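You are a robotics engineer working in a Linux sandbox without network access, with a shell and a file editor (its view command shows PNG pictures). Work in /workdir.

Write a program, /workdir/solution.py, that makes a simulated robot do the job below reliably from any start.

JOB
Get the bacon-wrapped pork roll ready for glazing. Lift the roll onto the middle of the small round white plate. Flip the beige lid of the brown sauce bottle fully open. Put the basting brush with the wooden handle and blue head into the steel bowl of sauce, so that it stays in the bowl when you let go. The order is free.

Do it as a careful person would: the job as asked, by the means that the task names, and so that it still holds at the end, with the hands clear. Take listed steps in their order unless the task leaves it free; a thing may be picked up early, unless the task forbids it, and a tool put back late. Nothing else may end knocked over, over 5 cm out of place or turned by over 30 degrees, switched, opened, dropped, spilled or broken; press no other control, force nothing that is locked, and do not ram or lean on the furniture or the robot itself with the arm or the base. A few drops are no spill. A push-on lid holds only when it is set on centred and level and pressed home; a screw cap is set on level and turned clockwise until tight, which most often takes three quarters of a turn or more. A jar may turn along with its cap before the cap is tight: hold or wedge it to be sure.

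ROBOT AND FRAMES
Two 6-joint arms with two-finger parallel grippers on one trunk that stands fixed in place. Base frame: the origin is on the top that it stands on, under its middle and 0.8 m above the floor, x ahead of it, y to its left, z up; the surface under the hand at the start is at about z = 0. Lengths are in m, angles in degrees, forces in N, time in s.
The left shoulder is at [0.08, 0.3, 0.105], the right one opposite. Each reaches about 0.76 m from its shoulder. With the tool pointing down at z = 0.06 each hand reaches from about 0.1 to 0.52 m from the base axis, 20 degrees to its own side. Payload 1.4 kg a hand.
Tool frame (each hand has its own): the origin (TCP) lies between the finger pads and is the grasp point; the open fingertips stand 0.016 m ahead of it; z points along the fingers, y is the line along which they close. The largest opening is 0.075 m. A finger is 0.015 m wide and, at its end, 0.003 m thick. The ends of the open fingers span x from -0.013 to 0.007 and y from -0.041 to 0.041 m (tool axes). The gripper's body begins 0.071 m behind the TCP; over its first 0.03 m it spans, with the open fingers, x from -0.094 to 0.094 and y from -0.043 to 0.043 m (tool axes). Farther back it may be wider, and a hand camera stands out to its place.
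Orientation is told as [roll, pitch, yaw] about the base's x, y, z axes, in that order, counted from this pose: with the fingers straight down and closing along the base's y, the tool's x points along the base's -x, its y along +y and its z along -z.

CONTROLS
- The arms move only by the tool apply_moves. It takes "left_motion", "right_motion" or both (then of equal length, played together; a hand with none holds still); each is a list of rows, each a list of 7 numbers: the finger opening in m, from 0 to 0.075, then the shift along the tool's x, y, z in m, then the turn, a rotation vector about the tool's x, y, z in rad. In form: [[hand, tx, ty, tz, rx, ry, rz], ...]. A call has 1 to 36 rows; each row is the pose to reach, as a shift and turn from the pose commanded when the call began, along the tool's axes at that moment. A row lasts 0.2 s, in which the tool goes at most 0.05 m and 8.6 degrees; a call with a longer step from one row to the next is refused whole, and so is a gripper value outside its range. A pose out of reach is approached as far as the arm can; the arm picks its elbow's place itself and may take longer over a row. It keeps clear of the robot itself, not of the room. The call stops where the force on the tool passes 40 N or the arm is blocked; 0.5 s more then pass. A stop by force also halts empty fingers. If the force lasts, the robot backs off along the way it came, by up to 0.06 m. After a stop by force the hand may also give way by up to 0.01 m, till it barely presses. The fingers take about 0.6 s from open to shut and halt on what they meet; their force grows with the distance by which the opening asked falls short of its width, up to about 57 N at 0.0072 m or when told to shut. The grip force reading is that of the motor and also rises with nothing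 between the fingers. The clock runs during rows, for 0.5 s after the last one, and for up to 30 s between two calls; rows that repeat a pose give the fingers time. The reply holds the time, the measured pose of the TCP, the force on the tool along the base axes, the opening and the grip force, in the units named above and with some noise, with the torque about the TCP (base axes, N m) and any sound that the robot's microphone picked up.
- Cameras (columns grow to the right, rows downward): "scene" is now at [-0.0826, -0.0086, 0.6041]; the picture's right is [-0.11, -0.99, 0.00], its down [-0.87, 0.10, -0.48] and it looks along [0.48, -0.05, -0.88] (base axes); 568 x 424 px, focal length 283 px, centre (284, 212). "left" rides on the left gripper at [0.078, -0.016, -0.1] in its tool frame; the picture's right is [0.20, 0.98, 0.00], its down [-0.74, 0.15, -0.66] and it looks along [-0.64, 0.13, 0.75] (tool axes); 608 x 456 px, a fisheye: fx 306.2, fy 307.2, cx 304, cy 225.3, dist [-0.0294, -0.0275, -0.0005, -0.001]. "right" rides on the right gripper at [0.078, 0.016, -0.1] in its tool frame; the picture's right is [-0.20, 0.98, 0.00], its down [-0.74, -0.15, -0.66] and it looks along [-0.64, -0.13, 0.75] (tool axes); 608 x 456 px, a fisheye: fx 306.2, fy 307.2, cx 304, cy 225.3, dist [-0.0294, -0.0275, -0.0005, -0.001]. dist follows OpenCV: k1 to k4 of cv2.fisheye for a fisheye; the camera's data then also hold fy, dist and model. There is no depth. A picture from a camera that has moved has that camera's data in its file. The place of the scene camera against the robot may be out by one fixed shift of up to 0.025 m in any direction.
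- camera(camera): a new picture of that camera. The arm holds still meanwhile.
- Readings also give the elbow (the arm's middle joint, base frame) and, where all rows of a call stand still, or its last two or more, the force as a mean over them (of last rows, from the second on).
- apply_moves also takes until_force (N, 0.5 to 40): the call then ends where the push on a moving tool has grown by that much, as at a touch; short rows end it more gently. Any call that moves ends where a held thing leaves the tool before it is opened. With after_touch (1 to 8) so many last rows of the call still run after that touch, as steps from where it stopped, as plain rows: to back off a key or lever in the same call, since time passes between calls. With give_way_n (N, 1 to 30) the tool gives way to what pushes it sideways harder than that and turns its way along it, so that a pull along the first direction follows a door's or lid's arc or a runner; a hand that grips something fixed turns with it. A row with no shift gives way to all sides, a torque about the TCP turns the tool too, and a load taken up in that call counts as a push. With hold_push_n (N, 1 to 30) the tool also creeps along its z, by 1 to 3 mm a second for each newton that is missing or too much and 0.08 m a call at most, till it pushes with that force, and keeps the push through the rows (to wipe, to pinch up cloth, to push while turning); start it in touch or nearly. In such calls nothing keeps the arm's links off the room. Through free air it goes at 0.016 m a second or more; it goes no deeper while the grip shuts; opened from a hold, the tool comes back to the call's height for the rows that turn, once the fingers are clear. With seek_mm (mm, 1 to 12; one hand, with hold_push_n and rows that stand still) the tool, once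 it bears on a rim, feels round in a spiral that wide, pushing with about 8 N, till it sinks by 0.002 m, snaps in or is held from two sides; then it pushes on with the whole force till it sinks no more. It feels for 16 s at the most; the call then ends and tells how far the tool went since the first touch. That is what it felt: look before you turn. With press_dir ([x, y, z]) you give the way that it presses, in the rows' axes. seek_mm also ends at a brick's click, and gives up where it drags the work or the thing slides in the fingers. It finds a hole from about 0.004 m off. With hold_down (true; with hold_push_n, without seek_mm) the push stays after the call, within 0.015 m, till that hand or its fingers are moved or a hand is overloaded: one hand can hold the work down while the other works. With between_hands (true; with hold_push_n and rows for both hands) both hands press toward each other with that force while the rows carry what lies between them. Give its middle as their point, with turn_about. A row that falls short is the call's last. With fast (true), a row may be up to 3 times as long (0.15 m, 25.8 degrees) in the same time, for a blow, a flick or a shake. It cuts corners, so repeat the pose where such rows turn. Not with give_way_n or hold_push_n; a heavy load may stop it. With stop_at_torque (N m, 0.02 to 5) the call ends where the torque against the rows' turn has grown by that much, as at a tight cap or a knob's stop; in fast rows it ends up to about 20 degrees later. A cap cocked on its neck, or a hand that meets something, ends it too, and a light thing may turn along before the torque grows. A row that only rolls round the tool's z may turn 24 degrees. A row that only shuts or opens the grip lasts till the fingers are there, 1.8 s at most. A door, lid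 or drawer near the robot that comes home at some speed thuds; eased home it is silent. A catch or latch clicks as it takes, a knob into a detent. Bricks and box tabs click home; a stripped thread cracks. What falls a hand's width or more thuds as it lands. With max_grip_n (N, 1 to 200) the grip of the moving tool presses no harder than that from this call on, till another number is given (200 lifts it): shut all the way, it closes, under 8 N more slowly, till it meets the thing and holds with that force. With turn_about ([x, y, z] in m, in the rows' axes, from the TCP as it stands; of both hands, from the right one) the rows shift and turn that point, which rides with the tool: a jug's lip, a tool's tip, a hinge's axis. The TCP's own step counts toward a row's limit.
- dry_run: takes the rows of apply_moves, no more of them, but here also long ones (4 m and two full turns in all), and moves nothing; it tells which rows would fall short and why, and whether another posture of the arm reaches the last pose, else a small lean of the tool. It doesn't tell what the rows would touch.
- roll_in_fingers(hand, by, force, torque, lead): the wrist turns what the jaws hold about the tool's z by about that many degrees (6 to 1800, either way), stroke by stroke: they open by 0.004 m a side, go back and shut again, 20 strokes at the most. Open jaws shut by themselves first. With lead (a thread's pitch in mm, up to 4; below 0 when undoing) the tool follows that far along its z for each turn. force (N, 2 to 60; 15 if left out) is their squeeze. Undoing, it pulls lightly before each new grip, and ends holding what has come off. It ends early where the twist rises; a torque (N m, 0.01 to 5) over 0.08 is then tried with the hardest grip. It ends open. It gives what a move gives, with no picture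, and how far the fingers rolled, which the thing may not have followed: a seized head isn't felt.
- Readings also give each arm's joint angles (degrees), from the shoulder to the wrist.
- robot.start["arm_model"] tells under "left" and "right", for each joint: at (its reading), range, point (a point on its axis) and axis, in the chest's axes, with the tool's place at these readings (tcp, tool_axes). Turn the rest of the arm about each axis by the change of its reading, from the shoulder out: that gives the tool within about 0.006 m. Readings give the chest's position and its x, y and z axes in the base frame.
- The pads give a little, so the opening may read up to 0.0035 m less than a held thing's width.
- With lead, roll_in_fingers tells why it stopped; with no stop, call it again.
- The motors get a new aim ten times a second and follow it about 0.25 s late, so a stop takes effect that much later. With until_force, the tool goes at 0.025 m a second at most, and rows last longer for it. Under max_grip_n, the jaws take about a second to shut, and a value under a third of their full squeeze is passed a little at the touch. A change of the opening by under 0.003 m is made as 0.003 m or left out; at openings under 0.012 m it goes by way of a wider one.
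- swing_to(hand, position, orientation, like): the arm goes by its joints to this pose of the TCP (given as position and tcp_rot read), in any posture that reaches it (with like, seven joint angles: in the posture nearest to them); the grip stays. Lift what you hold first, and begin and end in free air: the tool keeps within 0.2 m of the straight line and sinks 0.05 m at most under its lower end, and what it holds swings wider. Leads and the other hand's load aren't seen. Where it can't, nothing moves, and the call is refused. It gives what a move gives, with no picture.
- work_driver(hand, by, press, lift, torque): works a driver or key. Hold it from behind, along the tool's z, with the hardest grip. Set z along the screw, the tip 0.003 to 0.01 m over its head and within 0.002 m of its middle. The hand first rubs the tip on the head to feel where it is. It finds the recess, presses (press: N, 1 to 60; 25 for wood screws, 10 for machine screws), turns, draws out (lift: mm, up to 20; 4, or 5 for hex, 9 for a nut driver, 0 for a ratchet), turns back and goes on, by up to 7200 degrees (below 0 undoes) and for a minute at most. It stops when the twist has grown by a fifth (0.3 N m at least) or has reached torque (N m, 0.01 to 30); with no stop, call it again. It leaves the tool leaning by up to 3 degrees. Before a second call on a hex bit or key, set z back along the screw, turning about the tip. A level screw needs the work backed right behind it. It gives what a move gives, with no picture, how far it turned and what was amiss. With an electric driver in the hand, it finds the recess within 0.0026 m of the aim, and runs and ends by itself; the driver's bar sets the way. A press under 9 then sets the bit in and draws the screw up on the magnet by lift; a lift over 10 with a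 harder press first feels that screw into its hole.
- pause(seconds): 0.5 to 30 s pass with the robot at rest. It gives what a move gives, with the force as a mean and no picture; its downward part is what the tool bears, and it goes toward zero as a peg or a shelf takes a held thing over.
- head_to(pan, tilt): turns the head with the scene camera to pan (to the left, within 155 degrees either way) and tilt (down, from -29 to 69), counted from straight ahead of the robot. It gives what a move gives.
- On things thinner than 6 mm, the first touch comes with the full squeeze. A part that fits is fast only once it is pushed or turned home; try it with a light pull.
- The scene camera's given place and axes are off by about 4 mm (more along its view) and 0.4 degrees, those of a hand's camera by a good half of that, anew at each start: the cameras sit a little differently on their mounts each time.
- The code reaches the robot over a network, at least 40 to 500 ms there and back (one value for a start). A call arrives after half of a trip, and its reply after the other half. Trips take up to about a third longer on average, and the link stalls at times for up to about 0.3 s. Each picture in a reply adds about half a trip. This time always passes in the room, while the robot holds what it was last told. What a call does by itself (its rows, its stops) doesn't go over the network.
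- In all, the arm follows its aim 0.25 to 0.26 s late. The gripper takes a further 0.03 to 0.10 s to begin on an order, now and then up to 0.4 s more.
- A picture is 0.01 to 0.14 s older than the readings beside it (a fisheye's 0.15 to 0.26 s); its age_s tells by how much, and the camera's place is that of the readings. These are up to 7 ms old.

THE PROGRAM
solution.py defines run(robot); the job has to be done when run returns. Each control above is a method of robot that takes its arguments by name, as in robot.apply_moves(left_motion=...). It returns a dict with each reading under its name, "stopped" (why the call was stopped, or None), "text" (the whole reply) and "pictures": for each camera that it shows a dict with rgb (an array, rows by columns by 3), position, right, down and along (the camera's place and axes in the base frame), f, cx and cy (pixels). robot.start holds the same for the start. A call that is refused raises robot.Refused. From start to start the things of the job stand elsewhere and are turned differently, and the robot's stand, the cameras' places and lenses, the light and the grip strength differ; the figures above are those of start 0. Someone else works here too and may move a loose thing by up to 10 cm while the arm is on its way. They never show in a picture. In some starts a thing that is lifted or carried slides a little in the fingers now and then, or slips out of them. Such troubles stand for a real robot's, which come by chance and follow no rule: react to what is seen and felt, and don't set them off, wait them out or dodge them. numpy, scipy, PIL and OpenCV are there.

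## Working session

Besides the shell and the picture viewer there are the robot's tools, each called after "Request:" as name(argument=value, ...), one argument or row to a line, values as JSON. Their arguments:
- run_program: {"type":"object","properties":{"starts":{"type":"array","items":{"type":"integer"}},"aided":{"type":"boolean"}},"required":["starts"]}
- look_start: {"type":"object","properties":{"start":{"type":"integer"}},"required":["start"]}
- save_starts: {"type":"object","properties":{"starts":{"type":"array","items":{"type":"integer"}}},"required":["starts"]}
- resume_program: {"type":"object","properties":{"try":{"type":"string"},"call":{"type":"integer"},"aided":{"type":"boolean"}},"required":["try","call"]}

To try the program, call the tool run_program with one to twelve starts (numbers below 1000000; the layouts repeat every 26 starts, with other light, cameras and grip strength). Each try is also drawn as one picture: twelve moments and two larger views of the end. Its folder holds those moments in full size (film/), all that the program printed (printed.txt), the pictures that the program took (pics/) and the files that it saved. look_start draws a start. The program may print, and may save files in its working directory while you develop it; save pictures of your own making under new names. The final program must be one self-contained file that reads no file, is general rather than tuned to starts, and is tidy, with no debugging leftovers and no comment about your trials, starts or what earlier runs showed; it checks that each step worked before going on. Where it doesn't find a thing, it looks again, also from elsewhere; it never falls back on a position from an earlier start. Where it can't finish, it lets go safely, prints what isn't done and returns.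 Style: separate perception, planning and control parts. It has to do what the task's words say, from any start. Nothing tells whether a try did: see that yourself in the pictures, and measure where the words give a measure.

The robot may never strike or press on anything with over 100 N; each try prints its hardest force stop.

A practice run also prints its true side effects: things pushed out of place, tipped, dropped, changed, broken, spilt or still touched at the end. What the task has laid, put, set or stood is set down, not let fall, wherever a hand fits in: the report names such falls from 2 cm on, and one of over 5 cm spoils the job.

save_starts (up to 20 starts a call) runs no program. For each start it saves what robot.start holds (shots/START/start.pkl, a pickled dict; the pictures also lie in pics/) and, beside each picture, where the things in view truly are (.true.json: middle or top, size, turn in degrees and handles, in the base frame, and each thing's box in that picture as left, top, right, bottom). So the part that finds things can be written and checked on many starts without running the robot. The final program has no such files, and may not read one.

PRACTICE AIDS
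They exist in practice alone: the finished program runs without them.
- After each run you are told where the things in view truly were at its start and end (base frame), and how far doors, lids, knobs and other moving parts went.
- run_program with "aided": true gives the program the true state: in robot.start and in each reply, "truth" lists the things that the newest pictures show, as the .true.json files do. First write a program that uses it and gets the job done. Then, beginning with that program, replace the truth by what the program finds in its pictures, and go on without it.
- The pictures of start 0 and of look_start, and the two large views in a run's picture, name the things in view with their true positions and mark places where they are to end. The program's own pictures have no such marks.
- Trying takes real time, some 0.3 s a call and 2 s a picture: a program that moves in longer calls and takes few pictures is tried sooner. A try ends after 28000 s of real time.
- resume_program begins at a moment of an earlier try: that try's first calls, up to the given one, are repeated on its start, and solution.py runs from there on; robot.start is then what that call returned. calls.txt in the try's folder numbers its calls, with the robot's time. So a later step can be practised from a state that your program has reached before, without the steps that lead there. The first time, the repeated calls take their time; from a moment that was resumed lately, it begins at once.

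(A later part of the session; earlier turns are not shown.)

Request:
run_program(
  starts=[41,42,43,44,45,46,47,48,49,50,51,25],
)

```text
start 41: the program ran to its end; ended at 217 s after 129 calls; force stops 0; side effects: none; picture: runs/028_start41/film.png
truly, at the start (base frame, m): bacon-wrapped pork roll middle [0.438, 0.284, 0.043]; side plate top [0.38, -0.02, 0.006], turned -90.0 degrees; sauce flip lid middle [0.239, 0.1, 0.191], turned to -0.0 degrees (shut 0.0, open 150.0); pastry brush middle [0.251, -0.171, 0.022], turned -92.0 degrees; steel sauce bowl middle [0.44, -0.185, 0.026], turned -90.0 degrees; clear zip bag middle [0.466, 0.287, 0.02], its own corners [[0.355, 0.435, 0.02], [0.329, 0.163, 0.02], [0.578, 0.139, 0.02], [0.604, 0.411, 0.02]], 100% lying open; pounded pork cutlet middle [0.376, -0.386, 0.007]; ham slice middle [0.487, -0.337, 0.003], its own corners [[0.437, -0.287, 0.003], [0.437, -0.387, 0.003], [0.537, -0.387, 0.003], [0.537, -0.287, 0.003]], 100% lying open; white prep tray middle [0.485, -0.39, 0.008], turned -90.0 degrees; tongs middle [0.268, -0.386, 0.015], turned -90.0 degrees; slab of sliced bacon middle [0.354, 0.474, 0.026]; shaker flap middle [0.539, 0.442, 0.167], turned to 62.0 degrees (shut 0.0, open 130.0); barbecue rub shaker middle [0.542, 0.448, 0.086], turned -90.0 degrees; black sifter cap middle [0.542, 0.448, 0.145], turned -90.0 degrees; Swiss cheese slice middle [0.487, -0.445, 0.003], its own corners [[0.442, -0.4, 0.003], [0.442, -0.49, 0.003], [0.532, -0.49, 0.003], [0.532, -0.4, 0.003]], 100% lying open; bamboo cutting board middle [0.59, 0.287, 0.01], turned -92.0 degrees
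truly, at the end (base frame, m): bacon-wrapped pork roll middle [0.379, -0.024, 0.029]; side plate top [0.38, -0.02, 0.006], turned -90.0 degrees; sauce flip lid middle [0.282, 0.101, 0.195], turned to 150.0 degrees (shut 0.0, open 150.0); pastry brush middle [0.442, -0.131, 0.057], turned -91.0 degrees; steel sauce bowl middle [0.44, -0.185, 0.026], turned -90.0 degrees; tongs middle [0.268, -0.386, 0.015], turned -90.0 degrees; barbecue sauce bottle middle [0.241, 0.101, 0.093], turned -90.0 degrees; slab of sliced bacon middle [0.354, 0.474, 0.026]; pounded pork cutlet middle [0.376, -0.386, 0.007]; shaker flap middle [0.539, 0.442, 0.167], turned to 62.0 degrees (shut 0.0, open 130.0); clear zip bag middle [0.466, 0.287, 0.02], its own corners [[0.355, 0.435, 0.02], [0.328, 0.163, 0.02], [0.576, 0.138, 0.02], [0.604, 0.411, 0.02]], 100% lying open; bacon wrapper middle [0.346, 0.498, 0.018], its own corners [[0.187, 0.54, 0.023], [0.229, 0.368, 0.0], [0.525, 0.465, 0.02], [0.382, 0.596, 0.07]], 99% lying open; black sifter cap middle [0.542, 0.448, 0.145], turned -90.0 degrees; barbecue rub shaker middle [0.542, 0.448, 0.086], turned -90.0 degrees; ham slice middle [0.487, -0.337, 0.003], its own corners [[0.437, -0.287, 0.003], [0.437, -0.387, 0.003], [0.537, -0.387, 0.003], [0.537, -0.287, 0.003]], 100% lying open; white prep tray middle [0.485, -0.39, 0.008], turned -90.0 degrees
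truly, parts that move: sauce flip lid turns from 0 (shut) to 150 (open) degrees: -0 at the start, -0 to 150 on the way, 150 at the end; shaker flap turns from 0 (shut) to 130 (open) degrees: 62 at the start, 62 to 62 on the way, 62 at the end
All three steps are done.

start 42: the program ran to its end; ended at 276 s after 126 calls; force stops 0; side effects: none; picture: runs/028_start42/film.png
truly, at the start (base frame, m): bacon-wrapped pork roll middle [0.438, 0.184, 0.043]; side plate top [0.38, -0.12, 0.006], turned -90.0 degrees; sauce flip lid middle [0.239, 0.0, 0.191], turned to -0.0 degrees (shut 0.0, open 150.0); pastry brush middle [0.251, -0.271, 0.022], turned -92.0 degrees; steel sauce bowl middle [0.44, -0.285, 0.026], turned -90.0 degrees; slab of sliced bacon middle [0.354, 0.374, 0.026]; black sifter cap middle [0.542, 0.348, 0.145], turned -90.0 degrees; barbecue rub shaker middle [0.542, 0.348, 0.086], turned -90.0 degrees; bacon wrapper middle [0.346, 0.398, 0.018], its own corners [[0.187, 0.44, 0.023], [0.229, 0.268, 0.0], [0.525, 0.365, 0.02], [0.382, 0.496, 0.07]], 99% lying open; clear zip bag middle [0.466, 0.187, 0.02], its own corners [[0.355, 0.335, 0.02], [0.329, 0.063, 0.02], [0.578, 0.039, 0.02], [0.604, 0.311, 0.02]], 100% lying open; ham slice middle [0.487, -0.437, 0.003], its own corners [[0.437, -0.387, 0.003], [0.437, -0.487, 0.003], [0.537, -0.487, 0.003], [0.537, -0.387, 0.003]], 100% lying open; side plate middle [0.38, -0.12, 0.01], turned -90.0 degrees; pounded pork cutlet middle [0.376, -0.486, 0.007]; white prep tray middle [0.485, -0.49, 0.008], turned -90.0 degrees; tongs middle [0.268, -0.486, 0.015], turned -90.0 degrees; bamboo cutting board middle [0.59, 0.187, 0.01], turned -92.0 degrees
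truly, at the end (base frame, m): bacon-wrapped pork roll middle [0.379, -0.121, 0.029]; side plate top [0.38, -0.12, 0.006], turned -90.0 degrees; sauce flip lid middle [0.28, 0.001, 0.195], turned to 150.0 degrees (shut 0.0, open 150.0); pastry brush middle [0.45, -0.232, 0.057], turned -100.0 degrees; steel sauce bowl middle [0.44, -0.285, 0.026], turned -90.0 degrees; slab of sliced bacon middle [0.354, 0.374, 0.026]; bacon wrapper middle [0.346, 0.398, 0.018], its own corners [[0.187, 0.44, 0.023], [0.229, 0.268, 0.0], [0.525, 0.365, 0.02], [0.382, 0.496, 0.07]], 99% lying open; shaker flap middle [0.539, 0.342, 0.167], turned to 62.0 degrees (shut 0.0, open 130.0); tongs middle [0.268, -0.486, 0.015], turned -90.0 degrees; black sifter cap middle [0.542, 0.348, 0.145], turned -90.0 degrees; pounded pork cutlet middle [0.376, -0.486, 0.007]; barbecue rub shaker middle [0.542, 0.348, 0.086], turned -90.0 degrees; clear zip bag middle [0.466, 0.187, 0.02], its own corners [[0.354, 0.335, 0.02], [0.328, 0.062, 0.02], [0.577, 0.039, 0.02], [0.603, 0.312, 0.02]], 100% lying open; side plate middle [0.38, -0.12, 0.01], turned -90.0 degrees; barbecue sauce bottle middle [0.238, 0.0, 0.093], turned -89.0 degrees; ham slice middle [0.487, -0.437, 0.003], its own corners [[0.437, -0.387, 0.003], [0.437, -0.487, 0.003], [0.537, -0.487, 0.003], [0.537, -0.387, 0.003]], 100% lying open
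truly, parts that move: sauce flip lid turns from 0 (shut) to 150 (open) degrees: -0 at the start, -0 to 150 on the way, 150 at the end; shaker flap turns from 0 (shut) to 130 (open) degrees: 62 at the start, 62 to 62 on the way, 62 at the end
All three steps are done.

start 43: the program ran to its end; ended at 260 s after 145 calls; force stops 0; side effects: none; picture: runs/028_start43/film.png
truly, at the start (base frame, m): bacon-wrapped pork roll middle [0.438, 0.234, 0.043]; side plate top [0.38, -0.07, 0.006], turned -90.0 degrees; sauce flip lid middle [0.239, 0.05, 0.191], turned to -0.0 degrees (shut 0.0, open 150.0); pastry brush middle [0.251, -0.221, 0.022], turned -92.0 degrees; steel sauce bowl middle [0.44, -0.235, 0.026], turned -90.0 degrees; clear zip bag middle [0.466, 0.237, 0.02], its own corners [[0.355, 0.385, 0.02], [0.329, 0.113, 0.02], [0.578, 0.089, 0.02], [0.604, 0.361, 0.02]], 100% lying open; slab of sliced bacon middle [0.354, 0.424, 0.026]; shaker flap middle [0.539, 0.392, 0.167], turned to 62.0 degrees (shut 0.0, open 130.0); black sifter cap middle [0.542, 0.398, 0.145], turned -90.0 degrees; ham slice middle [0.487, -0.387, 0.003], its own corners [[0.437, -0.337, 0.003], [0.437, -0.437, 0.003], [0.537, -0.437, 0.003], [0.537, -0.337, 0.003]], 100% lying open; barbecue rub shaker middle [0.542, 0.398, 0.086], turned -90.0 degrees; pounded pork cutlet middle [0.376, -0.436, 0.007]; bacon wrapper middle [0.346, 0.448, 0.018], its own corners [[0.187, 0.49, 0.023], [0.229, 0.318, 0.0], [0.525, 0.415, 0.02], [0.382, 0.546, 0.07]], 99% lying open; white prep tray middle [0.485, -0.44, 0.008], turned -90.0 degrees; tongs middle [0.268, -0.436, 0.015], turned -90.0 degrees; bamboo cutting board middle [0.59, 0.237, 0.01], turned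 -92.0 degrees
truly, at the end (base frame, m): bacon-wrapped pork roll middle [0.38, -0.07, 0.029]; side plate top [0.381, -0.07, 0.006], turned -90.0 degrees; sauce flip lid middle [0.282, 0.049, 0.195], turned to 150.0 degrees (shut 0.0, open 150.0); pastry brush middle [0.451, -0.182, 0.058], turned -101.0 degrees; steel sauce bowl middle [0.44, -0.235, 0.026], turned -90.0 degrees; tongs middle [0.268, -0.436, 0.015], turned -90.0 degrees; slab of sliced bacon middle [0.354, 0.424, 0.026]; bacon wrapper middle [0.346, 0.448, 0.018], its own corners [[0.187, 0.49, 0.023], [0.229, 0.318, 0.0], [0.525, 0.415, 0.02], [0.382, 0.546, 0.07]], 99% lying open; shaker flap middle [0.539, 0.392, 0.167], turned to 62.0 degrees (shut 0.0, open 130.0); black sifter cap middle [0.542, 0.398, 0.145], turned -90.0 degrees; pounded pork cutlet middle [0.376, -0.436, 0.007]; barbecue sauce bottle middle [0.241, 0.05, 0.093], turned -92.0 degrees; clear zip bag middle [0.466, 0.237, 0.02], its own corners [[0.355, 0.386, 0.02], [0.328, 0.113, 0.02], [0.577, 0.088, 0.02], [0.604, 0.361, 0.02]], 100% lying open; barbecue rub shaker middle [0.542, 0.398, 0.086], turned -90.0 degrees; ham slice middle [0.487, -0.387, 0.003], its own corners [[0.437, -0.337, 0.003], [0.437, -0.437, 0.003], [0.537, -0.437, 0.003], [0.537, -0.337, 0.003]], 100% lying open; white prep tray middle [0.485, -0.44, 0.008], turned -90.0 degrees
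truly, parts that move: sauce flip lid turns from 0 (shut) to 150 (open) degrees: -0 at the start, -0 to 150 on the way, 150 at the end; shaker flap turns from 0 (shut) to 130 (open) degrees: 62 at the start, 62 to 62 on the way, 62 at the end
Brush into the bowl: the fingers did not close on the brush.
All three steps are done.

start 44: the program ran to its end; ended at 361 s after 183 calls; force stops 0; side effects: none; picture: runs/028_start44/film.png
truly, at the start (base frame, m): bacon-wrapped pork roll middle [0.438, 0.284, 0.043]; side plate top [0.38, -0.02, 0.006], turned -90.0 degrees; sauce flip lid middle [0.239, 0.1, 0.191], turned to -0.0 degrees (shut 0.0, open 150.0); pastry brush middle [0.251, -0.171, 0.022], turned -92.0 degrees; steel sauce bowl middle [0.44, -0.185, 0.026], turned -90.0 degrees; clear zip bag middle [0.466, 0.287, 0.02], its own corners [[0.355, 0.435, 0.02], [0.329, 0.163, 0.02], [0.578, 0.139, 0.02], [0.604, 0.411, 0.02]], 100% lying open; pounded pork cutlet middle [0.376, -0.386, 0.007]; ham slice middle [0.487, -0.337, 0.003], its own corners [[0.437, -0.287, 0.003], [0.437, -0.387, 0.003], [0.537, -0.387, 0.003], [0.537, -0.287, 0.003]], 100% lying open; white prep tray middle [0.485, -0.39, 0.008], turned -90.0 degrees; tongs middle [0.268, -0.386, 0.015], turned -90.0 degrees; slab of sliced bacon middle [0.354, 0.474, 0.026]; shaker flap middle [0.539, 0.442, 0.167], turned to 62.0 degrees (shut 0.0, open 130.0); black sifter cap middle [0.542, 0.448, 0.145], turned -90.0 degrees; barbecue rub shaker middle [0.542, 0.448, 0.086], turned -90.0 degrees; Swiss cheese slice middle [0.487, -0.445, 0.003], its own corners [[0.442, -0.4, 0.003], [0.442, -0.49, 0.003], [0.532, -0.49, 0.003], [0.532, -0.4, 0.003]],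 100% lying open; bamboo cutting board middle [0.59, 0.287, 0.01], turned -92.0 degrees
truly, at the end (base frame, m): bacon-wrapped pork roll middle [0.38, -0.024, 0.029]; side plate top [0.38, -0.02, 0.006], turned -90.0 degrees; sauce flip lid middle [0.282, 0.1, 0.195], turned to 150.0 degrees (shut 0.0, open 150.0); pastry brush middle [0.441, -0.13, 0.057], turned -91.0 degrees; steel sauce bowl middle [0.44, -0.185, 0.026], turned -90.0 degrees; tongs middle [0.268, -0.386, 0.015], turned -90.0 degrees; barbecue sauce bottle middle [0.24, 0.1, 0.093], turned -90.0 degrees; slab of sliced bacon middle [0.354, 0.474, 0.026]; pounded pork cutlet middle [0.376, -0.386, 0.007]; shaker flap middle [0.539, 0.442, 0.167], turned to 62.0 degrees (shut 0.0, open 130.0); bacon wrapper middle [0.346, 0.498, 0.018], its own corners [[0.187, 0.54, 0.023], [0.229, 0.368, 0.0], [0.525, 0.465, 0.02], [0.382, 0.596, 0.07]], 99% lying open; clear zip bag middle [0.466, 0.287, 0.02], its own corners [[0.355, 0.435, 0.02], [0.329, 0.162, 0.02], [0.578, 0.139, 0.02], [0.603, 0.412, 0.02]], 100% lying open; black sifter cap middle [0.542, 0.448, 0.145], turned -90.0 degrees; barbecue rub shaker middle [0.542, 0.448, 0.086], turned -90.0 degrees; ham slice middle [0.487, -0.337, 0.003], its own corners [[0.437, -0.287, 0.003], [0.437, -0.387, 0.003], [0.537, -0.387, 0.003], [0.537, -0.287, 0.003]], 100% lying open; white prep tray middle [0.485, -0.39, 0.008], turned -90.0 degrees
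truly, parts that move: sauce flip lid turns from 0 (shut) to 150 (open) degrees: -0 at the start, -0 to 150 on the way, 150 at the end; shaker flap turns from 0 (shut) to 130 (open) degrees: 62 at the start, 62 to 62 on the way, 62 at the end
Lid open: the bottle has moved.
Lid open: the bottle has moved.
Lid open: the bottle has moved.
All three steps are done.

start 45: the program ran to its end; ended at 230 s after 125 calls; force stops 0; side effects: none; picture: runs/028_start45/film.png
truly, at the start (base frame, m): bacon-wrapped pork roll middle [0.438, 0.184, 0.043]; side plate top [0.38, -0.12, 0.006], turned -90.0 degrees; sauce flip lid middle [0.239, 0.0, 0.191], turned to -0.0 degrees (shut 0.0, open 150.0); pastry brush middle [0.251, -0.271, 0.022], turned -92.0 degrees; steel sauce bowl middle [0.44, -0.285, 0.026], turned -90.0 degrees; slab of sliced bacon middle [0.354, 0.374, 0.026]; bacon wrapper middle [0.346, 0.398, 0.018], its own corners [[0.187, 0.44, 0.023], [0.229, 0.268, 0.0], [0.525, 0.365, 0.02], [0.382, 0.496, 0.07]], 99% lying open; barbecue rub shaker middle [0.542, 0.348, 0.086], turned -90.0 degrees; clear zip bag middle [0.466, 0.187, 0.02], its own corners [[0.355, 0.335, 0.02], [0.329, 0.063, 0.02], [0.578, 0.039, 0.02], [0.604, 0.311, 0.02]], 100% lying open; ham slice middle [0.487, -0.437, 0.003], its own corners [[0.437, -0.387, 0.003], [0.437, -0.487, 0.003], [0.537, -0.487, 0.003], [0.537, -0.387, 0.003]], 100% lying open; side plate middle [0.38, -0.12, 0.01], turned -90.0 degrees; pounded pork cutlet middle [0.376, -0.486, 0.007]; bamboo cutting board middle [0.59, 0.187, 0.01], turned -92.0 degrees; white prep tray middle [0.485, -0.49, 0.008], turned -90.0 degrees; tongs middle [0.268, -0.486, 0.015], turned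 -90.0 degrees; bacon rasher middle [0.57, -0.49, 0.003], its own corners [[0.551, -0.383, 0.003], [0.552, -0.593, 0.003], [0.581, -0.597, 0.003], [0.584, -0.387, 0.003]], 100% lying open
truly, at the end (base frame, m): bacon-wrapped pork roll middle [0.38, -0.125, 0.029]; side plate top [0.38, -0.12, 0.006], turned -90.0 degrees; sauce flip lid middle [0.282, 0.0, 0.195], turned to 150.0 degrees (shut 0.0, open 150.0); pastry brush middle [0.45, -0.232, 0.057], turned -101.0 degrees; steel sauce bowl middle [0.44, -0.285, 0.026], turned -90.0 degrees; slab of sliced bacon middle [0.354, 0.374, 0.026]; bacon wrapper middle [0.346, 0.398, 0.018], its own corners [[0.187, 0.44, 0.023], [0.229, 0.268, 0.0], [0.525, 0.365, 0.02], [0.382, 0.496, 0.07]], 99% lying open; shaker flap middle [0.539, 0.342, 0.167], turned to 62.0 degrees (shut 0.0, open 130.0); black sifter cap middle [0.542, 0.348, 0.145], turned -90.0 degrees; tongs middle [0.268, -0.486, 0.015], turned -90.0 degrees; pounded pork cutlet middle [0.376, -0.486, 0.007]; barbecue rub shaker middle [0.542, 0.348, 0.086], turned -90.0 degrees; clear zip bag middle [0.465, 0.187, 0.02], its own corners [[0.353, 0.334, 0.02], [0.329, 0.061, 0.02], [0.578, 0.039, 0.02], [0.602, 0.312, 0.02]], 100% lying open; side plate middle [0.38, -0.12, 0.01], turned -90.0 degrees; ham slice middle [0.487, -0.437, 0.003], its own corners [[0.437, -0.387, 0.003], [0.437, -0.487, 0.003], [0.537, -0.487, 0.003], [0.537, -0.387, 0.003]], 100% lying open; barbecue sauce bottle middle [0.24, 0.0, 0.093], turned -90.0 degrees
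truly, parts that move: sauce flip lid turns from 0 (shut) to 150 (open) degrees: -0 at the start, -0 to 150 on the way, 150 at the end; shaker flap turns from 0 (shut) to 130 (open) degrees: 62 at the start, 62 to 62 on the way, 62 at the end
All three steps are done.

start 46: the program ran to its end; ended at 237 s after 126 calls; force stops 0; side effects: none; picture: runs/028_start46/film.png
truly, at the start (base frame, m): bacon-wrapped pork roll middle [0.438, 0.234, 0.043]; side plate top [0.38, -0.07, 0.006], turned -90.0 degrees; sauce flip lid middle [0.239, 0.05, 0.191], turned to -0.0 degrees (shut 0.0, open 150.0); pastry brush middle [0.251, -0.221, 0.022], turned -92.0 degrees; steel sauce bowl middle [0.44, -0.235, 0.026], turned -90.0 degrees; clear zip bag middle [0.466, 0.237, 0.02], its own corners [[0.355, 0.385, 0.02], [0.329, 0.113, 0.02], [0.578, 0.089, 0.02], [0.604, 0.361, 0.02]], 100% lying open; slab of sliced bacon middle [0.354, 0.424, 0.026]; shaker flap middle [0.539, 0.392, 0.167], turned to 62.0 degrees (shut 0.0, open 130.0); black sifter cap middle [0.542, 0.398, 0.145], turned -90.0 degrees; ham slice middle [0.487, -0.387, 0.003], its own corners [[0.437, -0.337, 0.003], [0.437, -0.437, 0.003], [0.537, -0.437, 0.003], [0.537, -0.337, 0.003]], 100% lying open; barbecue rub shaker middle [0.542, 0.398, 0.086], turned -90.0 degrees; pounded pork cutlet middle [0.376, -0.436, 0.007]; bacon wrapper middle [0.346, 0.448, 0.018], its own corners [[0.187, 0.49, 0.023], [0.229, 0.318, 0.0], [0.525, 0.415, 0.02], [0.382, 0.546, 0.07]], 99% lying open; white prep tray middle [0.485, -0.44, 0.008], turned -90.0 degrees; tongs middle [0.268, -0.436, 0.015], turned -90.0 degrees; bamboo cutting board middle [0.59, 0.237, 0.01], turned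 -92.0 degrees
truly, at the end (base frame, m): bacon-wrapped pork roll middle [0.38, -0.076, 0.029]; side plate top [0.38, -0.07, 0.006], turned -90.0 degrees; sauce flip lid middle [0.282, 0.05, 0.195], turned to 150.0 degrees (shut 0.0, open 150.0); pastry brush middle [0.439, -0.181, 0.057], turned -89.0 degrees; steel sauce bowl middle [0.44, -0.235, 0.026], turned -90.0 degrees; tongs middle [0.268, -0.436, 0.015], turned -90.0 degrees; slab of sliced bacon middle [0.354, 0.424, 0.026]; bacon wrapper middle [0.346, 0.448, 0.018], its own corners [[0.187, 0.49, 0.023], [0.229, 0.318, 0.0], [0.525, 0.415, 0.02], [0.382, 0.546, 0.07]], 99% lying open; shaker flap middle [0.539, 0.392, 0.167], turned to 62.0 degrees (shut 0.0, open 130.0); pounded pork cutlet middle [0.376, -0.436, 0.007]; black sifter cap middle [0.542, 0.398, 0.145], turned -90.0 degrees; barbecue sauce bottle middle [0.24, 0.051, 0.093], turned -91.0 degrees; clear zip bag middle [0.466, 0.237, 0.02], its own corners [[0.356, 0.386, 0.02], [0.327, 0.113, 0.02], [0.576, 0.087, 0.02], [0.604, 0.36, 0.02]], 100% lying open; barbecue rub shaker middle [0.542, 0.398, 0.086], turned -90.0 degrees; ham slice middle [0.487, -0.387, 0.003], its own corners [[0.437, -0.337, 0.003], [0.437, -0.437, 0.003], [0.537, -0.437, 0.003], [0.537, -0.337, 0.003]], 100% lying open; white prep tray middle [0.485, -0.44, 0.008], turned -90.0 degrees
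truly, parts that move: sauce flip lid turns from 0 (shut) to 150 (open) degrees: -0 at the start, -0 to 150 on the way, 150 at the end; shaker flap turns from 0 (shut) to 130 (open) degrees: 62 at the start, 62 to 62 on the way, 62 at the end
All three steps are done.

start 47: the program ran to its end; ended at 253 s after 128 calls; force stops 0; side effects: none; picture: runs/028_start47/film.png
truly, at the start (base frame, m): bacon-wrapped pork roll middle [0.438, 0.284, 0.043]; side plate top [0.38, -0.02, 0.006], turned -90.0 degrees; sauce flip lid middle [0.239, 0.1, 0.191], turned to -0.0 degrees (shut 0.0, open 150.0); pastry brush middle [0.251, -0.171, 0.022], turned -92.0 degrees; steel sauce bowl middle [0.44, -0.185, 0.026], turned -90.0 degrees; clear zip bag middle [0.466, 0.287, 0.02], its own corners [[0.355, 0.435, 0.02], [0.329, 0.163, 0.02], [0.578, 0.139, 0.02], [0.604, 0.411, 0.02]], 100% lying open; pounded pork cutlet middle [0.376, -0.386, 0.007]; ham slice middle [0.487, -0.337, 0.003], its own corners [[0.437, -0.287, 0.003], [0.437, -0.387, 0.003], [0.537, -0.387, 0.003], [0.537, -0.287, 0.003]], 100% lying open; white prep tray middle [0.485, -0.39, 0.008], turned -90.0 degrees; tongs middle [0.268, -0.386, 0.015], turned -90.0 degrees; slab of sliced bacon middle [0.354, 0.474, 0.026]; shaker flap middle [0.539, 0.442, 0.167], turned to 62.0 degrees (shut 0.0, open 130.0); black sifter cap middle [0.542, 0.448, 0.145], turned -90.0 degrees; barbecue rub shaker middle [0.542, 0.448, 0.086], turned -90.0 degrees; Swiss cheese slice middle [0.487, -0.445, 0.003], its own corners [[0.442, -0.4, 0.003], [0.442, -0.49, 0.003], [0.532, -0.49, 0.003], [0.532, -0.4, 0.003]], 100% lying open; bamboo cutting board middle [0.59, 0.287, 0.01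], turned -92.0 degrees
truly, at the end (base frame, m): bacon-wrapped pork roll middle [0.378, -0.023, 0.029]; side plate top [0.38, -0.02, 0.006], turned -90.0 degrees; sauce flip lid middle [0.282, 0.102, 0.195], turned to 150.0 degrees (shut 0.0, open 150.0); pastry brush middle [0.439, -0.129, 0.058], turned -89.0 degrees; steel sauce bowl middle [0.44, -0.185, 0.026], turned -90.0 degrees; tongs middle [0.268, -0.386, 0.015], turned -90.0 degrees; barbecue sauce bottle middle [0.241, 0.101, 0.093], turned -89.0 degrees; pounded pork cutlet middle [0.376, -0.386, 0.007]; slab of sliced bacon middle [0.354, 0.474, 0.026]; shaker flap middle [0.539, 0.442, 0.167], turned to 62.0 degrees (shut 0.0, open 130.0); bacon wrapper middle [0.346, 0.498, 0.018], its own corners [[0.187, 0.54, 0.023], [0.229, 0.368, 0.0], [0.525, 0.465, 0.02], [0.382, 0.596, 0.07]], 99% lying open; clear zip bag middle [0.465, 0.287, 0.02], its own corners [[0.356, 0.436, 0.02], [0.327, 0.164, 0.02], [0.575, 0.137, 0.02], [0.604, 0.41, 0.02]], 100% lying open; black sifter cap middle [0.542, 0.448, 0.145], turned -90.0 degrees; ham slice middle [0.487, -0.337, 0.003], its own corners [[0.437, -0.287, 0.003], [0.437, -0.387, 0.003], [0.537, -0.387, 0.003], [0.537, -0.287, 0.003]], 100% lying open; barbecue rub shaker middle [0.542, 0.448, 0.086], turned -90.0 degrees; white prep tray middle [0.485, -0.39, 0.008], turned -90.0 degrees
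truly, parts that move: sauce flip lid turns from 0 (shut) to 150 (open) degrees: -0 at the start, -0 to 150 on the way, 150 at the end; shaker flap turns from 0 (shut) to 130 (open) degrees: 62 at the start, 62 to 62 on the way, 62 at the end
All three steps are done.

start 48: the program ran to its end; ended at 233 s after 130 calls; force stops 0; side effects: none; picture: runs/028_start48/film.png
truly, at the start (base frame, m): bacon-wrapped pork roll middle [0.438, 0.184, 0.043]; side plate top [0.38, -0.12, 0.006], turned -90.0 degrees; sauce flip lid middle [0.239, 0.0, 0.191], turned to -0.0 degrees (shut 0.0, open 150.0); pastry brush middle [0.251, -0.271, 0.022], turned -92.0 degrees; steel sauce bowl middle [0.44, -0.285, 0.026], turned -90.0 degrees; slab of sliced bacon middle [0.354, 0.374, 0.026]; black sifter cap middle [0.542, 0.348, 0.145], turned -90.0 degrees; bacon wrapper middle [0.346, 0.398, 0.018], its own corners [[0.187, 0.44, 0.023], [0.229, 0.268, 0.0], [0.525, 0.365, 0.02], [0.382, 0.496, 0.07]], 99% lying open; barbecue rub shaker middle [0.542, 0.348, 0.086], turned -90.0 degrees; clear zip bag middle [0.466, 0.187, 0.02], its own corners [[0.355, 0.335, 0.02], [0.329, 0.063, 0.02], [0.578, 0.039, 0.02], [0.604, 0.311, 0.02]], 100% lying open; ham slice middle [0.487, -0.437, 0.003], its own corners [[0.437, -0.387, 0.003], [0.437, -0.487, 0.003], [0.537, -0.487, 0.003], [0.537, -0.387, 0.003]], 100% lying open; side plate middle [0.38, -0.12, 0.01], turned -90.0 degrees; pounded pork cutlet middle [0.376, -0.486, 0.007]; white prep tray middle [0.485, -0.49, 0.008], turned -90.0 degrees; tongs middle [0.268, -0.486, 0.015], turned -90.0 degrees; bamboo cutting board middle [0.59, 0.187, 0.01], turned -92.0 degrees
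truly, at the end (base frame, m): bacon-wrapped pork roll middle [0.377, -0.12, 0.029]; side plate top [0.38, -0.12, 0.006], turned -90.0 degrees; sauce flip lid middle [0.281, 0.001, 0.195], turned to 150.0 degrees (shut 0.0, open 150.0); pastry brush middle [0.449, -0.233, 0.057], turned -100.0 degrees; steel sauce bowl middle [0.44, -0.285, 0.026], turned -90.0 degrees; slab of sliced bacon middle [0.354, 0.374, 0.026]; bacon wrapper middle [0.346, 0.398, 0.018], its own corners [[0.187, 0.44, 0.023], [0.229, 0.268, 0.0], [0.525, 0.365, 0.02], [0.382, 0.496, 0.07]], 99% lying open; tongs middle [0.268, -0.486, 0.015], turned -90.0 degrees; shaker flap middle [0.539, 0.342, 0.167], turned to 62.0 degrees (shut 0.0, open 130.0); black sifter cap middle [0.542, 0.348, 0.145], turned -90.0 degrees; pounded pork cutlet middle [0.376, -0.486, 0.007]; barbecue rub shaker middle [0.542, 0.348, 0.086], turned -90.0 degrees; clear zip bag middle [0.464, 0.186, 0.02], its own corners [[0.354, 0.335, 0.02], [0.326, 0.063, 0.02], [0.575, 0.037, 0.02], [0.603, 0.31, 0.02]], 100% lying open; side plate middle [0.38, -0.12, 0.01], turned -90.0 degrees; barbecue sauce bottle middle [0.239, 0.0, 0.093], turned -89.0 degrees; ham slice middle [0.487, -0.437, 0.003], its own corners [[0.437, -0.387, 0.003], [0.437, -0.487, 0.003], [0.537, -0.487, 0.003], [0.537, -0.387, 0.003]], 100% lying open
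truly, parts that move: sauce flip lid turns from 0 (shut) to 150 (open) degrees: -0 at the start, -0 to 150 on the way, 150 at the end; shaker flap turns from 0 (shut) to 130 (open) degrees: 62 at the start, 62 to 62 on the way, 62 at the end
All three steps are done.

start 49: the program ran to its end; ended at 242 s after 124 calls; force stops 0; side effects: none; picture: runs/028_start49/film.png
truly, at the start (base frame, m): bacon-wrapped pork roll middle [0.438, 0.234, 0.043]; side plate top [0.38, -0.07, 0.006], turned -90.0 degrees; sauce flip lid middle [0.239, 0.05, 0.191], turned to -0.0 degrees (shut 0.0, open 150.0); pastry brush middle [0.251, -0.221, 0.022], turned -92.0 degrees; steel sauce bowl middle [0.44, -0.235, 0.026], turned -90.0 degrees; clear zip bag middle [0.466, 0.237, 0.02], its own corners [[0.355, 0.385, 0.02], [0.329, 0.113, 0.02], [0.578, 0.089, 0.02], [0.604, 0.361, 0.02]], 100% lying open; slab of sliced bacon middle [0.354, 0.424, 0.026]; black sifter cap middle [0.542, 0.398, 0.145], turned -90.0 degrees; ham slice middle [0.487, -0.387, 0.003], its own corners [[0.437, -0.337, 0.003], [0.437, -0.437, 0.003], [0.537, -0.437, 0.003], [0.537, -0.337, 0.003]], 100% lying open; barbecue rub shaker middle [0.542, 0.398, 0.086], turned -90.0 degrees; pounded pork cutlet middle [0.376, -0.436, 0.007]; bacon wrapper middle [0.346, 0.448, 0.018], its own corners [[0.187, 0.49, 0.023], [0.229, 0.318, 0.0], [0.525, 0.415, 0.02], [0.382, 0.546, 0.07]], 99% lying open; white prep tray middle [0.485, -0.44, 0.008], turned -90.0 degrees; tongs middle [0.268, -0.436, 0.015], turned -90.0 degrees; bamboo cutting board middle [0.59, 0.237, 0.01], turned -92.0 degrees; Swiss cheese slice middle [0.487, -0.495, 0.003], its own corners [[0.442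, -0.45, 0.003], [0.442, -0.54, 0.003], [0.532, -0.54, 0.003], [0.532, -0.45, 0.003]], 100% lying open
truly, at the end (base frame, m): bacon-wrapped pork roll middle [0.382, -0.07, 0.029]; side plate top [0.38, -0.07, 0.006], turned -90.0 degrees; sauce flip lid middle [0.282, 0.05, 0.195], turned to 150.0 degrees (shut 0.0, open 150.0); pastry brush middle [0.441, -0.181, 0.057], turned -89.0 degrees; steel sauce bowl middle [0.44, -0.235, 0.026], turned -90.0 degrees; tongs middle [0.268, -0.436, 0.015], turned -90.0 degrees; slab of sliced bacon middle [0.354, 0.424, 0.026]; bacon wrapper middle [0.346, 0.448, 0.018], its own corners [[0.187, 0.49, 0.023], [0.229, 0.318, 0.0], [0.525, 0.415, 0.02], [0.382, 0.546, 0.07]], 99% lying open; shaker flap middle [0.539, 0.392, 0.167], turned to 62.0 degrees (shut 0.0, open 130.0); pounded pork cutlet middle [0.376, -0.436, 0.007]; black sifter cap middle [0.542, 0.398, 0.145], turned -90.0 degrees; barbecue sauce bottle middle [0.24, 0.05, 0.093], turned -90.0 degrees; clear zip bag middle [0.466, 0.237, 0.02], its own corners [[0.355, 0.385, 0.02], [0.328, 0.113, 0.02], [0.577, 0.088, 0.02], [0.604, 0.361, 0.02]], 100% lying open; barbecue rub shaker middle [0.542, 0.398, 0.086], turned -90.0 degrees; ham slice middle [0.487, -0.387, 0.003], its own corners [[0.437, -0.337, 0.003], [0.437, -0.437, 0.003], [0.537, -0.437, 0.003], [0.537, -0.337, 0.003]], 100% lying open; white prep tray middle [0.485, -0.44, 0.008], turned -90.0 degrees
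truly, parts that move: sauce flip lid turns from 0 (shut) to 150 (open) degrees: -0 at the start, -0 to 150 on the way, 150 at the end; shaker flap turns from 0 (shut) to 130 (open) degrees: 62 at the start, 62 to 62 on the way, 62 at the end
All three steps are done.

start 50: the program ran to its end; ended at 387 s after 185 calls; force stops 0; side effects: none; picture: runs/028_start50/film.png
truly, at the start (base frame, m): bacon-wrapped pork roll middle [0.438, 0.284, 0.043]; side plate top [0.38, -0.02, 0.006], turned -90.0 degrees; sauce flip lid middle [0.239, 0.1, 0.191], turned to -0.0 degrees (shut 0.0, open 150.0); pastry brush middle [0.251, -0.171, 0.022], turned -92.0 degrees; steel sauce bowl middle [0.44, -0.185, 0.026], turned -90.0 degrees; clear zip bag middle [0.466, 0.287, 0.02], its own corners [[0.355, 0.435, 0.02], [0.329, 0.163, 0.02], [0.578, 0.139, 0.02], [0.604, 0.411, 0.02]], 100% lying open; pounded pork cutlet middle [0.376, -0.386, 0.007]; ham slice middle [0.487, -0.337, 0.003], its own corners [[0.437, -0.287, 0.003], [0.437, -0.387, 0.003], [0.537, -0.387, 0.003], [0.537, -0.287, 0.003]], 100% lying open; white prep tray middle [0.485, -0.39, 0.008], turned -90.0 degrees; tongs middle [0.268, -0.386, 0.015], turned -90.0 degrees; slab of sliced bacon middle [0.354, 0.474, 0.026]; shaker flap middle [0.539, 0.442, 0.167], turned to 62.0 degrees (shut 0.0, open 130.0); black sifter cap middle [0.542, 0.448, 0.145], turned -90.0 degrees; barbecue rub shaker middle [0.542, 0.448, 0.086], turned -90.0 degrees; Swiss cheese slice middle [0.487, -0.445, 0.003], its own corners [[0.442, -0.4, 0.003], [0.442, -0.49, 0.003], [0.532, -0.49, 0.003], [0.532, -0.4, 0.003]], 100% lying open; bamboo cutting board middle [0.59, 0.287, 0.01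], turned -92.0 degrees
truly, at the end (base frame, m): bacon-wrapped pork roll middle [0.38, -0.023, 0.029]; side plate top [0.38, -0.02, 0.006], turned -90.0 degrees; sauce flip lid middle [0.239, 0.1, 0.191], turned to -0.0 degrees (shut 0.0, open 150.0); pastry brush middle [0.44, -0.13, 0.057], turned -90.0 degrees; steel sauce bowl middle [0.44, -0.185, 0.026], turned -90.0 degrees; tongs middle [0.268, -0.386, 0.015], turned -90.0 degrees; barbecue sauce bottle middle [0.24, 0.1, 0.093], turned -90.0 degrees; pounded pork cutlet middle [0.376, -0.386, 0.007]; slab of sliced bacon middle [0.354, 0.474, 0.026]; clear zip bag middle [0.466, 0.287, 0.02], its own corners [[0.354, 0.435, 0.02], [0.329, 0.162, 0.02], [0.578, 0.139, 0.02], [0.603, 0.412, 0.02]], 100% lying open; shaker flap middle [0.539, 0.442, 0.167], turned to 62.0 degrees (shut 0.0, open 130.0); bacon wrapper middle [0.346, 0.498, 0.018], its own corners [[0.187, 0.54, 0.023], [0.229, 0.368, 0.0], [0.525, 0.465, 0.02], [0.382, 0.596, 0.07]], 99% lying open; black sifter cap middle [0.542, 0.448, 0.145], turned -90.0 degrees; barbecue rub shaker middle [0.542, 0.448, 0.086], turned -90.0 degrees; ham slice middle [0.487, -0.337, 0.003], its own corners [[0.437, -0.287, 0.003], [0.437, -0.387, 0.003], [0.537, -0.387, 0.003], [0.537, -0.287, 0.003]], 100% lying open; white prep tray middle [0.485, -0.39, 0.008], turned -90.0 degrees
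truly, parts that move: sauce flip lid turns from 0 (shut) to 150 (open) degrees: -0 at the start, -0 to -0 on the way, -0 at the end; shaker flap turns from 0 (shut) to 130 (open) degrees: 62 at the start, 62 to 62 on the way, 62 at the end
Lid open: the bottle has moved.
Lid open: the bottle has moved.
Lid open: the bottle has moved.
Lid open: the bottle has moved.
Lid open: the bottle has moved.
Lid open: the bottle has moved.
Lid open: the bottle has moved.
Not done: Lid open.

start 51: the program ran to its end; ended at 221 s after 126 calls; force stops 0; side effects: none; picture: runs/028_start51/film.png
truly, at the start (base frame, m): bacon-wrapped pork roll middle [0.438, 0.184, 0.043]; side plate top [0.38, -0.12, 0.006], turned -90.0 degrees; sauce flip lid middle [0.239, 0.0, 0.191], turned to -0.0 degrees (shut 0.0, open 150.0); pastry brush middle [0.251, -0.271, 0.022], turned -92.0 degrees; steel sauce bowl middle [0.44, -0.285, 0.026], turned -90.0 degrees; slab of sliced bacon middle [0.354, 0.374, 0.026]; black sifter cap middle [0.542, 0.348, 0.145], turned -90.0 degrees; barbecue rub shaker middle [0.542, 0.348, 0.086], turned -90.0 degrees; bacon wrapper middle [0.346, 0.398, 0.018], its own corners [[0.187, 0.44, 0.023], [0.229, 0.268, 0.0], [0.525, 0.365, 0.02], [0.382, 0.496, 0.07]], 99% lying open; clear zip bag middle [0.466, 0.187, 0.02], its own corners [[0.355, 0.335, 0.02], [0.329, 0.063, 0.02], [0.578, 0.039, 0.02], [0.604, 0.311, 0.02]], 100% lying open; ham slice middle [0.487, -0.437, 0.003], its own corners [[0.437, -0.387, 0.003], [0.437, -0.487, 0.003], [0.537, -0.487, 0.003], [0.537, -0.387, 0.003]], 100% lying open; side plate middle [0.38, -0.12, 0.01], turned -90.0 degrees; pounded pork cutlet middle [0.376, -0.486,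 0.007]; white prep tray middle [0.485, -0.49, 0.008], turned -90.0 degrees; tongs middle [0.268, -0.486, 0.015], turned -90.0 degrees; bamboo cutting board middle [0.59, 0.187, 0.01], turned -92.0 degrees
truly, at the end (base frame, m): bacon-wrapped pork roll middle [0.379, -0.122, 0.029]; side plate top [0.38, -0.12, 0.006], turned -90.0 degrees; sauce flip lid middle [0.281, 0.001, 0.195], turned to 150.0 degrees (shut 0.0, open 150.0); pastry brush middle [0.439, -0.23, 0.057], turned -89.0 degrees; steel sauce bowl middle [0.44, -0.285, 0.026], turned -90.0 degrees; slab of sliced bacon middle [0.354, 0.374, 0.026]; bacon wrapper middle [0.346, 0.398, 0.018], its own corners [[0.187, 0.44, 0.023], [0.229, 0.268, 0.0], [0.525, 0.365, 0.02], [0.382, 0.496, 0.07]], 99% lying open; shaker flap middle [0.539, 0.342, 0.167], turned to 62.0 degrees (shut 0.0, open 130.0); tongs middle [0.268, -0.486, 0.015], turned -90.0 degrees; black sifter cap middle [0.542, 0.348, 0.145], turned -90.0 degrees; pounded pork cutlet middle [0.376, -0.486, 0.007]; barbecue rub shaker middle [0.542, 0.348, 0.086], turned -90.0 degrees; clear zip bag middle [0.465, 0.187, 0.02], its own corners [[0.354, 0.335, 0.02], [0.328, 0.063, 0.02], [0.577, 0.038, 0.02], [0.603, 0.311, 0.02]], 100% lying open; side plate middle [0.38, -0.12, 0.01], turned -90.0 degrees; ham slice middle [0.487, -0.437, 0.003], its own corners [[0.437, -0.387, 0.003], [0.437, -0.487, 0.003], [0.537, -0.487, 0.003], [0.537, -0.387, 0.003]], 100% lying open; barbecue sauce bottle middle [0.239, 0.001, 0.093], turned -89.0 degrees
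truly, parts that move: sauce flip lid turns from 0 (shut) to 150 (open) degrees: -0 at the start, -0 to 150 on the way, 150 at the end; shaker flap turns from 0 (shut) to 130 (open) degrees: 62 at the start, 62 to 62 on the way, 62 at the end
All three steps are done.

start 25: the program ran to its end; ended at 236 s after 125 calls; force stops 0; side effects: none; picture: runs/028_start25/film.png
truly, at the start (base frame, m): bacon-wrapped pork roll middle [0.438, 0.184, 0.043]; side plate top [0.38, -0.12, 0.006], turned -90.0 degrees; sauce flip lid middle [0.239, 0.0, 0.191], turned to -0.0 degrees (shut 0.0, open 150.0); pastry brush middle [0.251, -0.271, 0.022], turned -92.0 degrees; steel sauce bowl middle [0.44, -0.285, 0.026], turned -90.0 degrees; slab of sliced bacon middle [0.354, 0.374, 0.026]; black sifter cap middle [0.542, 0.348, 0.145], turned -90.0 degrees; barbecue rub shaker middle [0.542, 0.348, 0.086], turned -90.0 degrees; bacon wrapper middle [0.346, 0.398, 0.018], its own corners [[0.187, 0.44, 0.023], [0.229, 0.268, 0.0], [0.525, 0.365, 0.02], [0.382, 0.496, 0.07]], 99% lying open; clear zip bag middle [0.466, 0.187, 0.02], its own corners [[0.355, 0.335, 0.02], [0.329, 0.063, 0.02], [0.578, 0.039, 0.02], [0.604, 0.311, 0.02]], 100% lying open; ham slice middle [0.487, -0.437, 0.003], its own corners [[0.437, -0.387, 0.003], [0.437, -0.487, 0.003], [0.537, -0.487, 0.003], [0.537, -0.387, 0.003]], 100% lying open; side plate middle [0.38, -0.12, 0.01], turned -90.0 degrees; pounded pork cutlet middle [0.376, -0.486, 0.007]; white prep tray middle [0.485, -0.49, 0.008], turned -90.0 degrees; tongs middle [0.268, -0.486, 0.015], turned -90.0 degrees; bamboo cutting board middle [0.59, 0.187, 0.01], turned -92.0 degrees
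truly, at the end (base frame, m): bacon-wrapped pork roll middle [0.378, -0.121, 0.029]; side plate top [0.38, -0.12, 0.006], turned -90.0 degrees; sauce flip lid middle [0.281, 0.001, 0.195], turned to 150.0 degrees (shut 0.0, open 150.0); pastry brush middle [0.44, -0.229, 0.058], turned -88.0 degrees; steel sauce bowl middle [0.44, -0.285, 0.026], turned -90.0 degrees; slab of sliced bacon middle [0.354, 0.374, 0.026]; bacon wrapper middle [0.346, 0.398, 0.018], its own corners [[0.187, 0.44, 0.023], [0.229, 0.268, 0.0], [0.525, 0.365, 0.02], [0.382, 0.496, 0.07]], 99% lying open; shaker flap middle [0.539, 0.342, 0.167], turned to 62.0 degrees (shut 0.0, open 130.0); tongs middle [0.268, -0.486, 0.015], turned -90.0 degrees; black sifter cap middle [0.542, 0.348, 0.145], turned -90.0 degrees; pounded pork cutlet middle [0.376, -0.486, 0.007]; barbecue rub shaker middle [0.542, 0.348, 0.086], turned -90.0 degrees; clear zip bag middle [0.465, 0.187, 0.02], its own corners [[0.355, 0.335, 0.02], [0.328, 0.063, 0.02], [0.576, 0.038, 0.02], [0.603, 0.311, 0.02]], 100% lying open; side plate middle [0.38, -0.12, 0.01], turned -90.0 degrees; barbecue sauce bottle middle [0.24, 0.001, 0.093], turned -90.0 degrees; ham slice middle [0.487, -0.437, 0.003], its own corners [[0.437, -0.387, 0.003], [0.437, -0.487, 0.003], [0.537, -0.487, 0.003], [0.537, -0.387, 0.003]], 100% lying open
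truly, parts that move: sauce flip lid turns from 0 (shut) to 150 (open) degrees: -0 at the start, -0 to 150 on the way, 150 at the end; shaker flap turns from 0 (shut) to 130 (open) degrees: 62 at the start, 62 to 62 on the way, 62 at the end
All three steps are done.
```

```bash
cd /workdir && grep -n "solve\|align" runs/028_start50/log.txt runs/028_start44/log.txt | cut -c1-170; awk '/verify/{n++} n>=2' runs/028_start50/log.txt | cut -c1-150 | grep -v "withdraw" | head -42; echo; grep -B12 -A1 "TROUBLE" runs/028_start43/log.txt | cut -c1-170
```

```text
runs/028_start50/log.txt:1:   solve 0.39 43 [-0.1  0.6 -0.4  3.1  2.6  1.8 -2.6 -1.1  2.1] [ 0.4  0.2 -0.6 -2.9  0.3 -0.5 -0.8  1.3  1.3]
runs/028_start50/log.txt:17:   align_scene [-0.0216  0.0039 -0.0046]
runs/028_start44/log.txt:1:   solve 0.48 50 [-1.4  0.7 -0.1  3.5 -2.6  6.1 -1.9  2.5  3.4] [ 0.7  0.1 -0.3 -2.5  1.3  1.4  0.2 -1.   1.8]
runs/028_start44/log.txt:17:   align_scene [ 0.0093 -0.0121 -0.0183]
   verify True 0.0561
   detect bowl v38 scene [ 0.4416 -0.1816  0.0599] 0.64
   detect brush v38 scene [  0.4336  -0.1233   0.0705 -93.0219 -22.134 ] 0.57
#95 l t166 cpu2.6 go<inspect n7 aim [0.2   0.141 0.275] err [ 0.9 -1.  -0.2] F [0.2, 0.8, -2.4] w 0.0749 
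   detect bottle v40 left [0.2325 0.1047 0.1895] 0.7
   observe bottle True [0.2325 0.1047 0.1895]
#98 r t174 cpu1.0 go<inspect n11 aim [0.205 0.04  0.26 ] err [-1.4 -2.   2. ] F [-0.3, -2.7, -2.7] w 0.0418 
   detect bottle v41 right [0.2557 0.1058 0.1883] 0.79
   observe bottle True [0.2557 0.1058 0.1883]
   find_tab True 178.0
#101 l t182 cpu2.0 go<inspect n7 aim [0.22  0.141 0.275] err [0.7 0.4 0.3] F [0.1, -1.7, 2.6] w 0.0749 
   detect bottle v42 left [0.233  0.1041 0.1892] 0.73
   observe bottle True [0.233  0.1041 0.1892]
TROUBLE the bottle has moved
   detect bowl v43 scene [ 0.5812 -0.3033  0.0448] 0.62
   detect brush v43 scene [  0.4603  -0.1271   0.0444 256.1424 -12.3768] 0.66
#106 l t190 cpu2.6 go<inspect n7 aim [0.2   0.142 0.276] err [ 0.4 -1.4 -0. ] F [-0.6, 1.2, -4.1] w 0.0749 
   detect bottle v45 left [0.2323 0.1045 0.1894] 0.72
   observe bottle True [0.2323 0.1045 0.1894]
#109 r t198 cpu1.0 go<inspect n15 aim [0.253 0.037 0.26 ] err [-0.8  0.1 -0.2] F [-1.7, -1.9, -1.3] w 0.0418 
   detect bottle v46 right [0.2518 0.1025 0.1889] 0.79
   observe bottle True [0.2518 0.1025 0.1889]
   find_tab True 180.0
#112 l t208 cpu2.1 go<inspect n7 aim [0.217 0.138 0.276] err [ 0.9 -0.9  1.6] F [0.1, -0.7, 1.0] w 0.0749 
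   detect bottle v47 left [0.2331 0.1043 0.1891] 0.68
   observe bottle True [0.2331 0.1043 0.1891]
#114 l t211 cpu0.4 go<hold_bottle n8 aim [0.22  0.155 0.14 ] err [-1.7  1.8 -1.3] F [0.5, 0.5, 1.0] w 0.0749 
#115 r t215 cpu0.0 shut<hold_bottle n1 aim [ 0.271 -0.32   0.26 ] err [ 0.6  0.4 -1.2] F [-0.5, -0.4, -0.7] w 0.0 
#116 r t220 cpu0.1 go<hold_bottle n20 aim [0.192 0.033 0.227] err [-1.3 -0.6 -1.1] F [-1.7, -1.3, -0.7] w 0.0 
   detect bottle v48 right [0.2532 0.1012 0.1932] 0.94
   observe bottle True [0.2532 0.1012 0.1932]
TROUBLE the bottle has moved
   detect bowl v49 scene [ 0.5795 -0.304   0.0462] 0.61
   detect brush v49 scene [  0.4346  -0.1235   0.0693 -93.4616 -21.8032] 0.46
#122 l t235 cpu2.6 go<inspect n7 aim [0.218 0.137 0.28 ] err [ 1.  -0.6  0. ] F [-0.4, -0.2, -3.4] w 0.0749 
   detect bottle v51 left [0.2327 0.1047 0.1895] 0.72
   observe bottle True [0.2327 0.1047 0.1895]
#125 r t243 cpu1.0 go<inspect n12 aim [0.229 0.034 0.26 ] err [-3.4 -1.3  2. ] F [-2.2, -2.2, -2.7] w 0.0 
   detect bottle v52 right [0.2548 0.1052 0.1876] 0.81
   observe bottle True [0.2548 0.1052 0.1876]
   find_tab True 178.0
#128 l t251 cpu2.2 go<inspect n7 aim [0.219 0.141 0.274] err [ 0.7 -0.2  1. ] F [-1.3, -0.2, -2.3] w 0.0749 

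   detect brush v29 right [  0.2671  -0.1175   0.0042 267.5818   0.4376] 0.93
   observe brush True [  0.2638  -0.1238   0.008  267.8209   0.6484]
   plan_grasp right (180, 80, 0, 0.033) 0.045
#68 r t114 cpu2.5 go<approach n7 aim [ 0.265 -0.104  0.087] err [-1.7  1.1  0.3] F [-0.1, 0.0, 0.9] w 0.0449 
   detect brush v30 right [  0.2643  -0.1231   0.0049 267.4179   2.5062] 0.97
   observe brush True [  0.2643  -0.1233   0.0074 267.4499   1.1271]
#70 r t116 cpu0.8 pick_up<carry n2 aim [ 0.265 -0.1    0.071] err [-1.2 -0.   0.9] F [0.4, 0.0, 1.4] w 0.0449 
#71 r t119 cpu0.0 feel<pick_up n10 aim [ 0.266 -0.093  0.026] err [-1.5 -0.8  1.7] F [0.3, -0.8, 2.2] w 0.0449 
#72 r t120 cpu0.0 feel<pick_up n5 aim [ 0.263 -0.094  0.025] err [0. 0. 0.] F [2.0, 1.9, -0.5] w 0.0449 stopped in row 2 (right hand): the force on the tool changed by as
#73 r t121 cpu0.0 pick_up<carry n1 aim [ 0.263 -0.094  0.027] err [ 0.7  0.1 -0.6] F [0.5, 0.5, -0.7] w 0.0449 
#74 r t125 cpu0.0 shut<pick_up n1 aim [ 0.263 -0.094  0.027] err [2.  1.6 0.5] F [0.1, -0.4, -0.3] w 0.0 
#75 r t126 cpu0.0 open<pick_up n1 aim [ 0.263 -0.094  0.027] err [1.7 1.1 0.8] F [-0.7, -0.3, -0.3] w 0.0445 
TROUBLE the fingers did not close on the brush
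#76 r t128 cpu0.0 back_out<withdraw n4 aim [ 0.263 -0.103  0.086] err [ 1.4  1.7 -1.1] F [-0.5, 1.0, -1.0] w 0.0445 
```

Request:
save_starts(
  starts=[41,42,43,44,45,46,47,48,49,50,51],
)

```text
shots/41: start.pkl, pics/000_scene.true.json, pics/000_right.true.json, pics/000_left.true.json
shots/42: start.pkl, pics/000_scene.true.json, pics/000_right.true.json, pics/000_left.true.json
shots/43: start.pkl, pics/000_scene.true.json, pics/000_right.true.json, pics/000_left.true.json
shots/44: start.pkl, pics/000_scene.true.json, pics/000_right.true.json, pics/000_left.true.json
shots/45: start.pkl, pics/000_scene.true.json, pics/000_right.true.json, pics/000_left.true.json
shots/46: start.pkl, pics/000_scene.true.json, pics/000_right.true.json, pics/000_left.true.json
shots/47: start.pkl, pics/000_scene.true.json, pics/000_right.true.json, pics/000_left.true.json
shots/48: start.pkl, pics/000_scene.true.json, pics/000_right.true.json, pics/000_left.true.json
shots/49: start.pkl, pics/000_scene.true.json, pics/000_right.true.json, pics/000_left.true.json
shots/50: start.pkl, pics/000_scene.true.json, pics/000_right.true.json, pics/000_left.true.json
shots/51: start.pkl, pics/000_scene.true.json, pics/000_right.true.json, pics/000_left.true.json
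```

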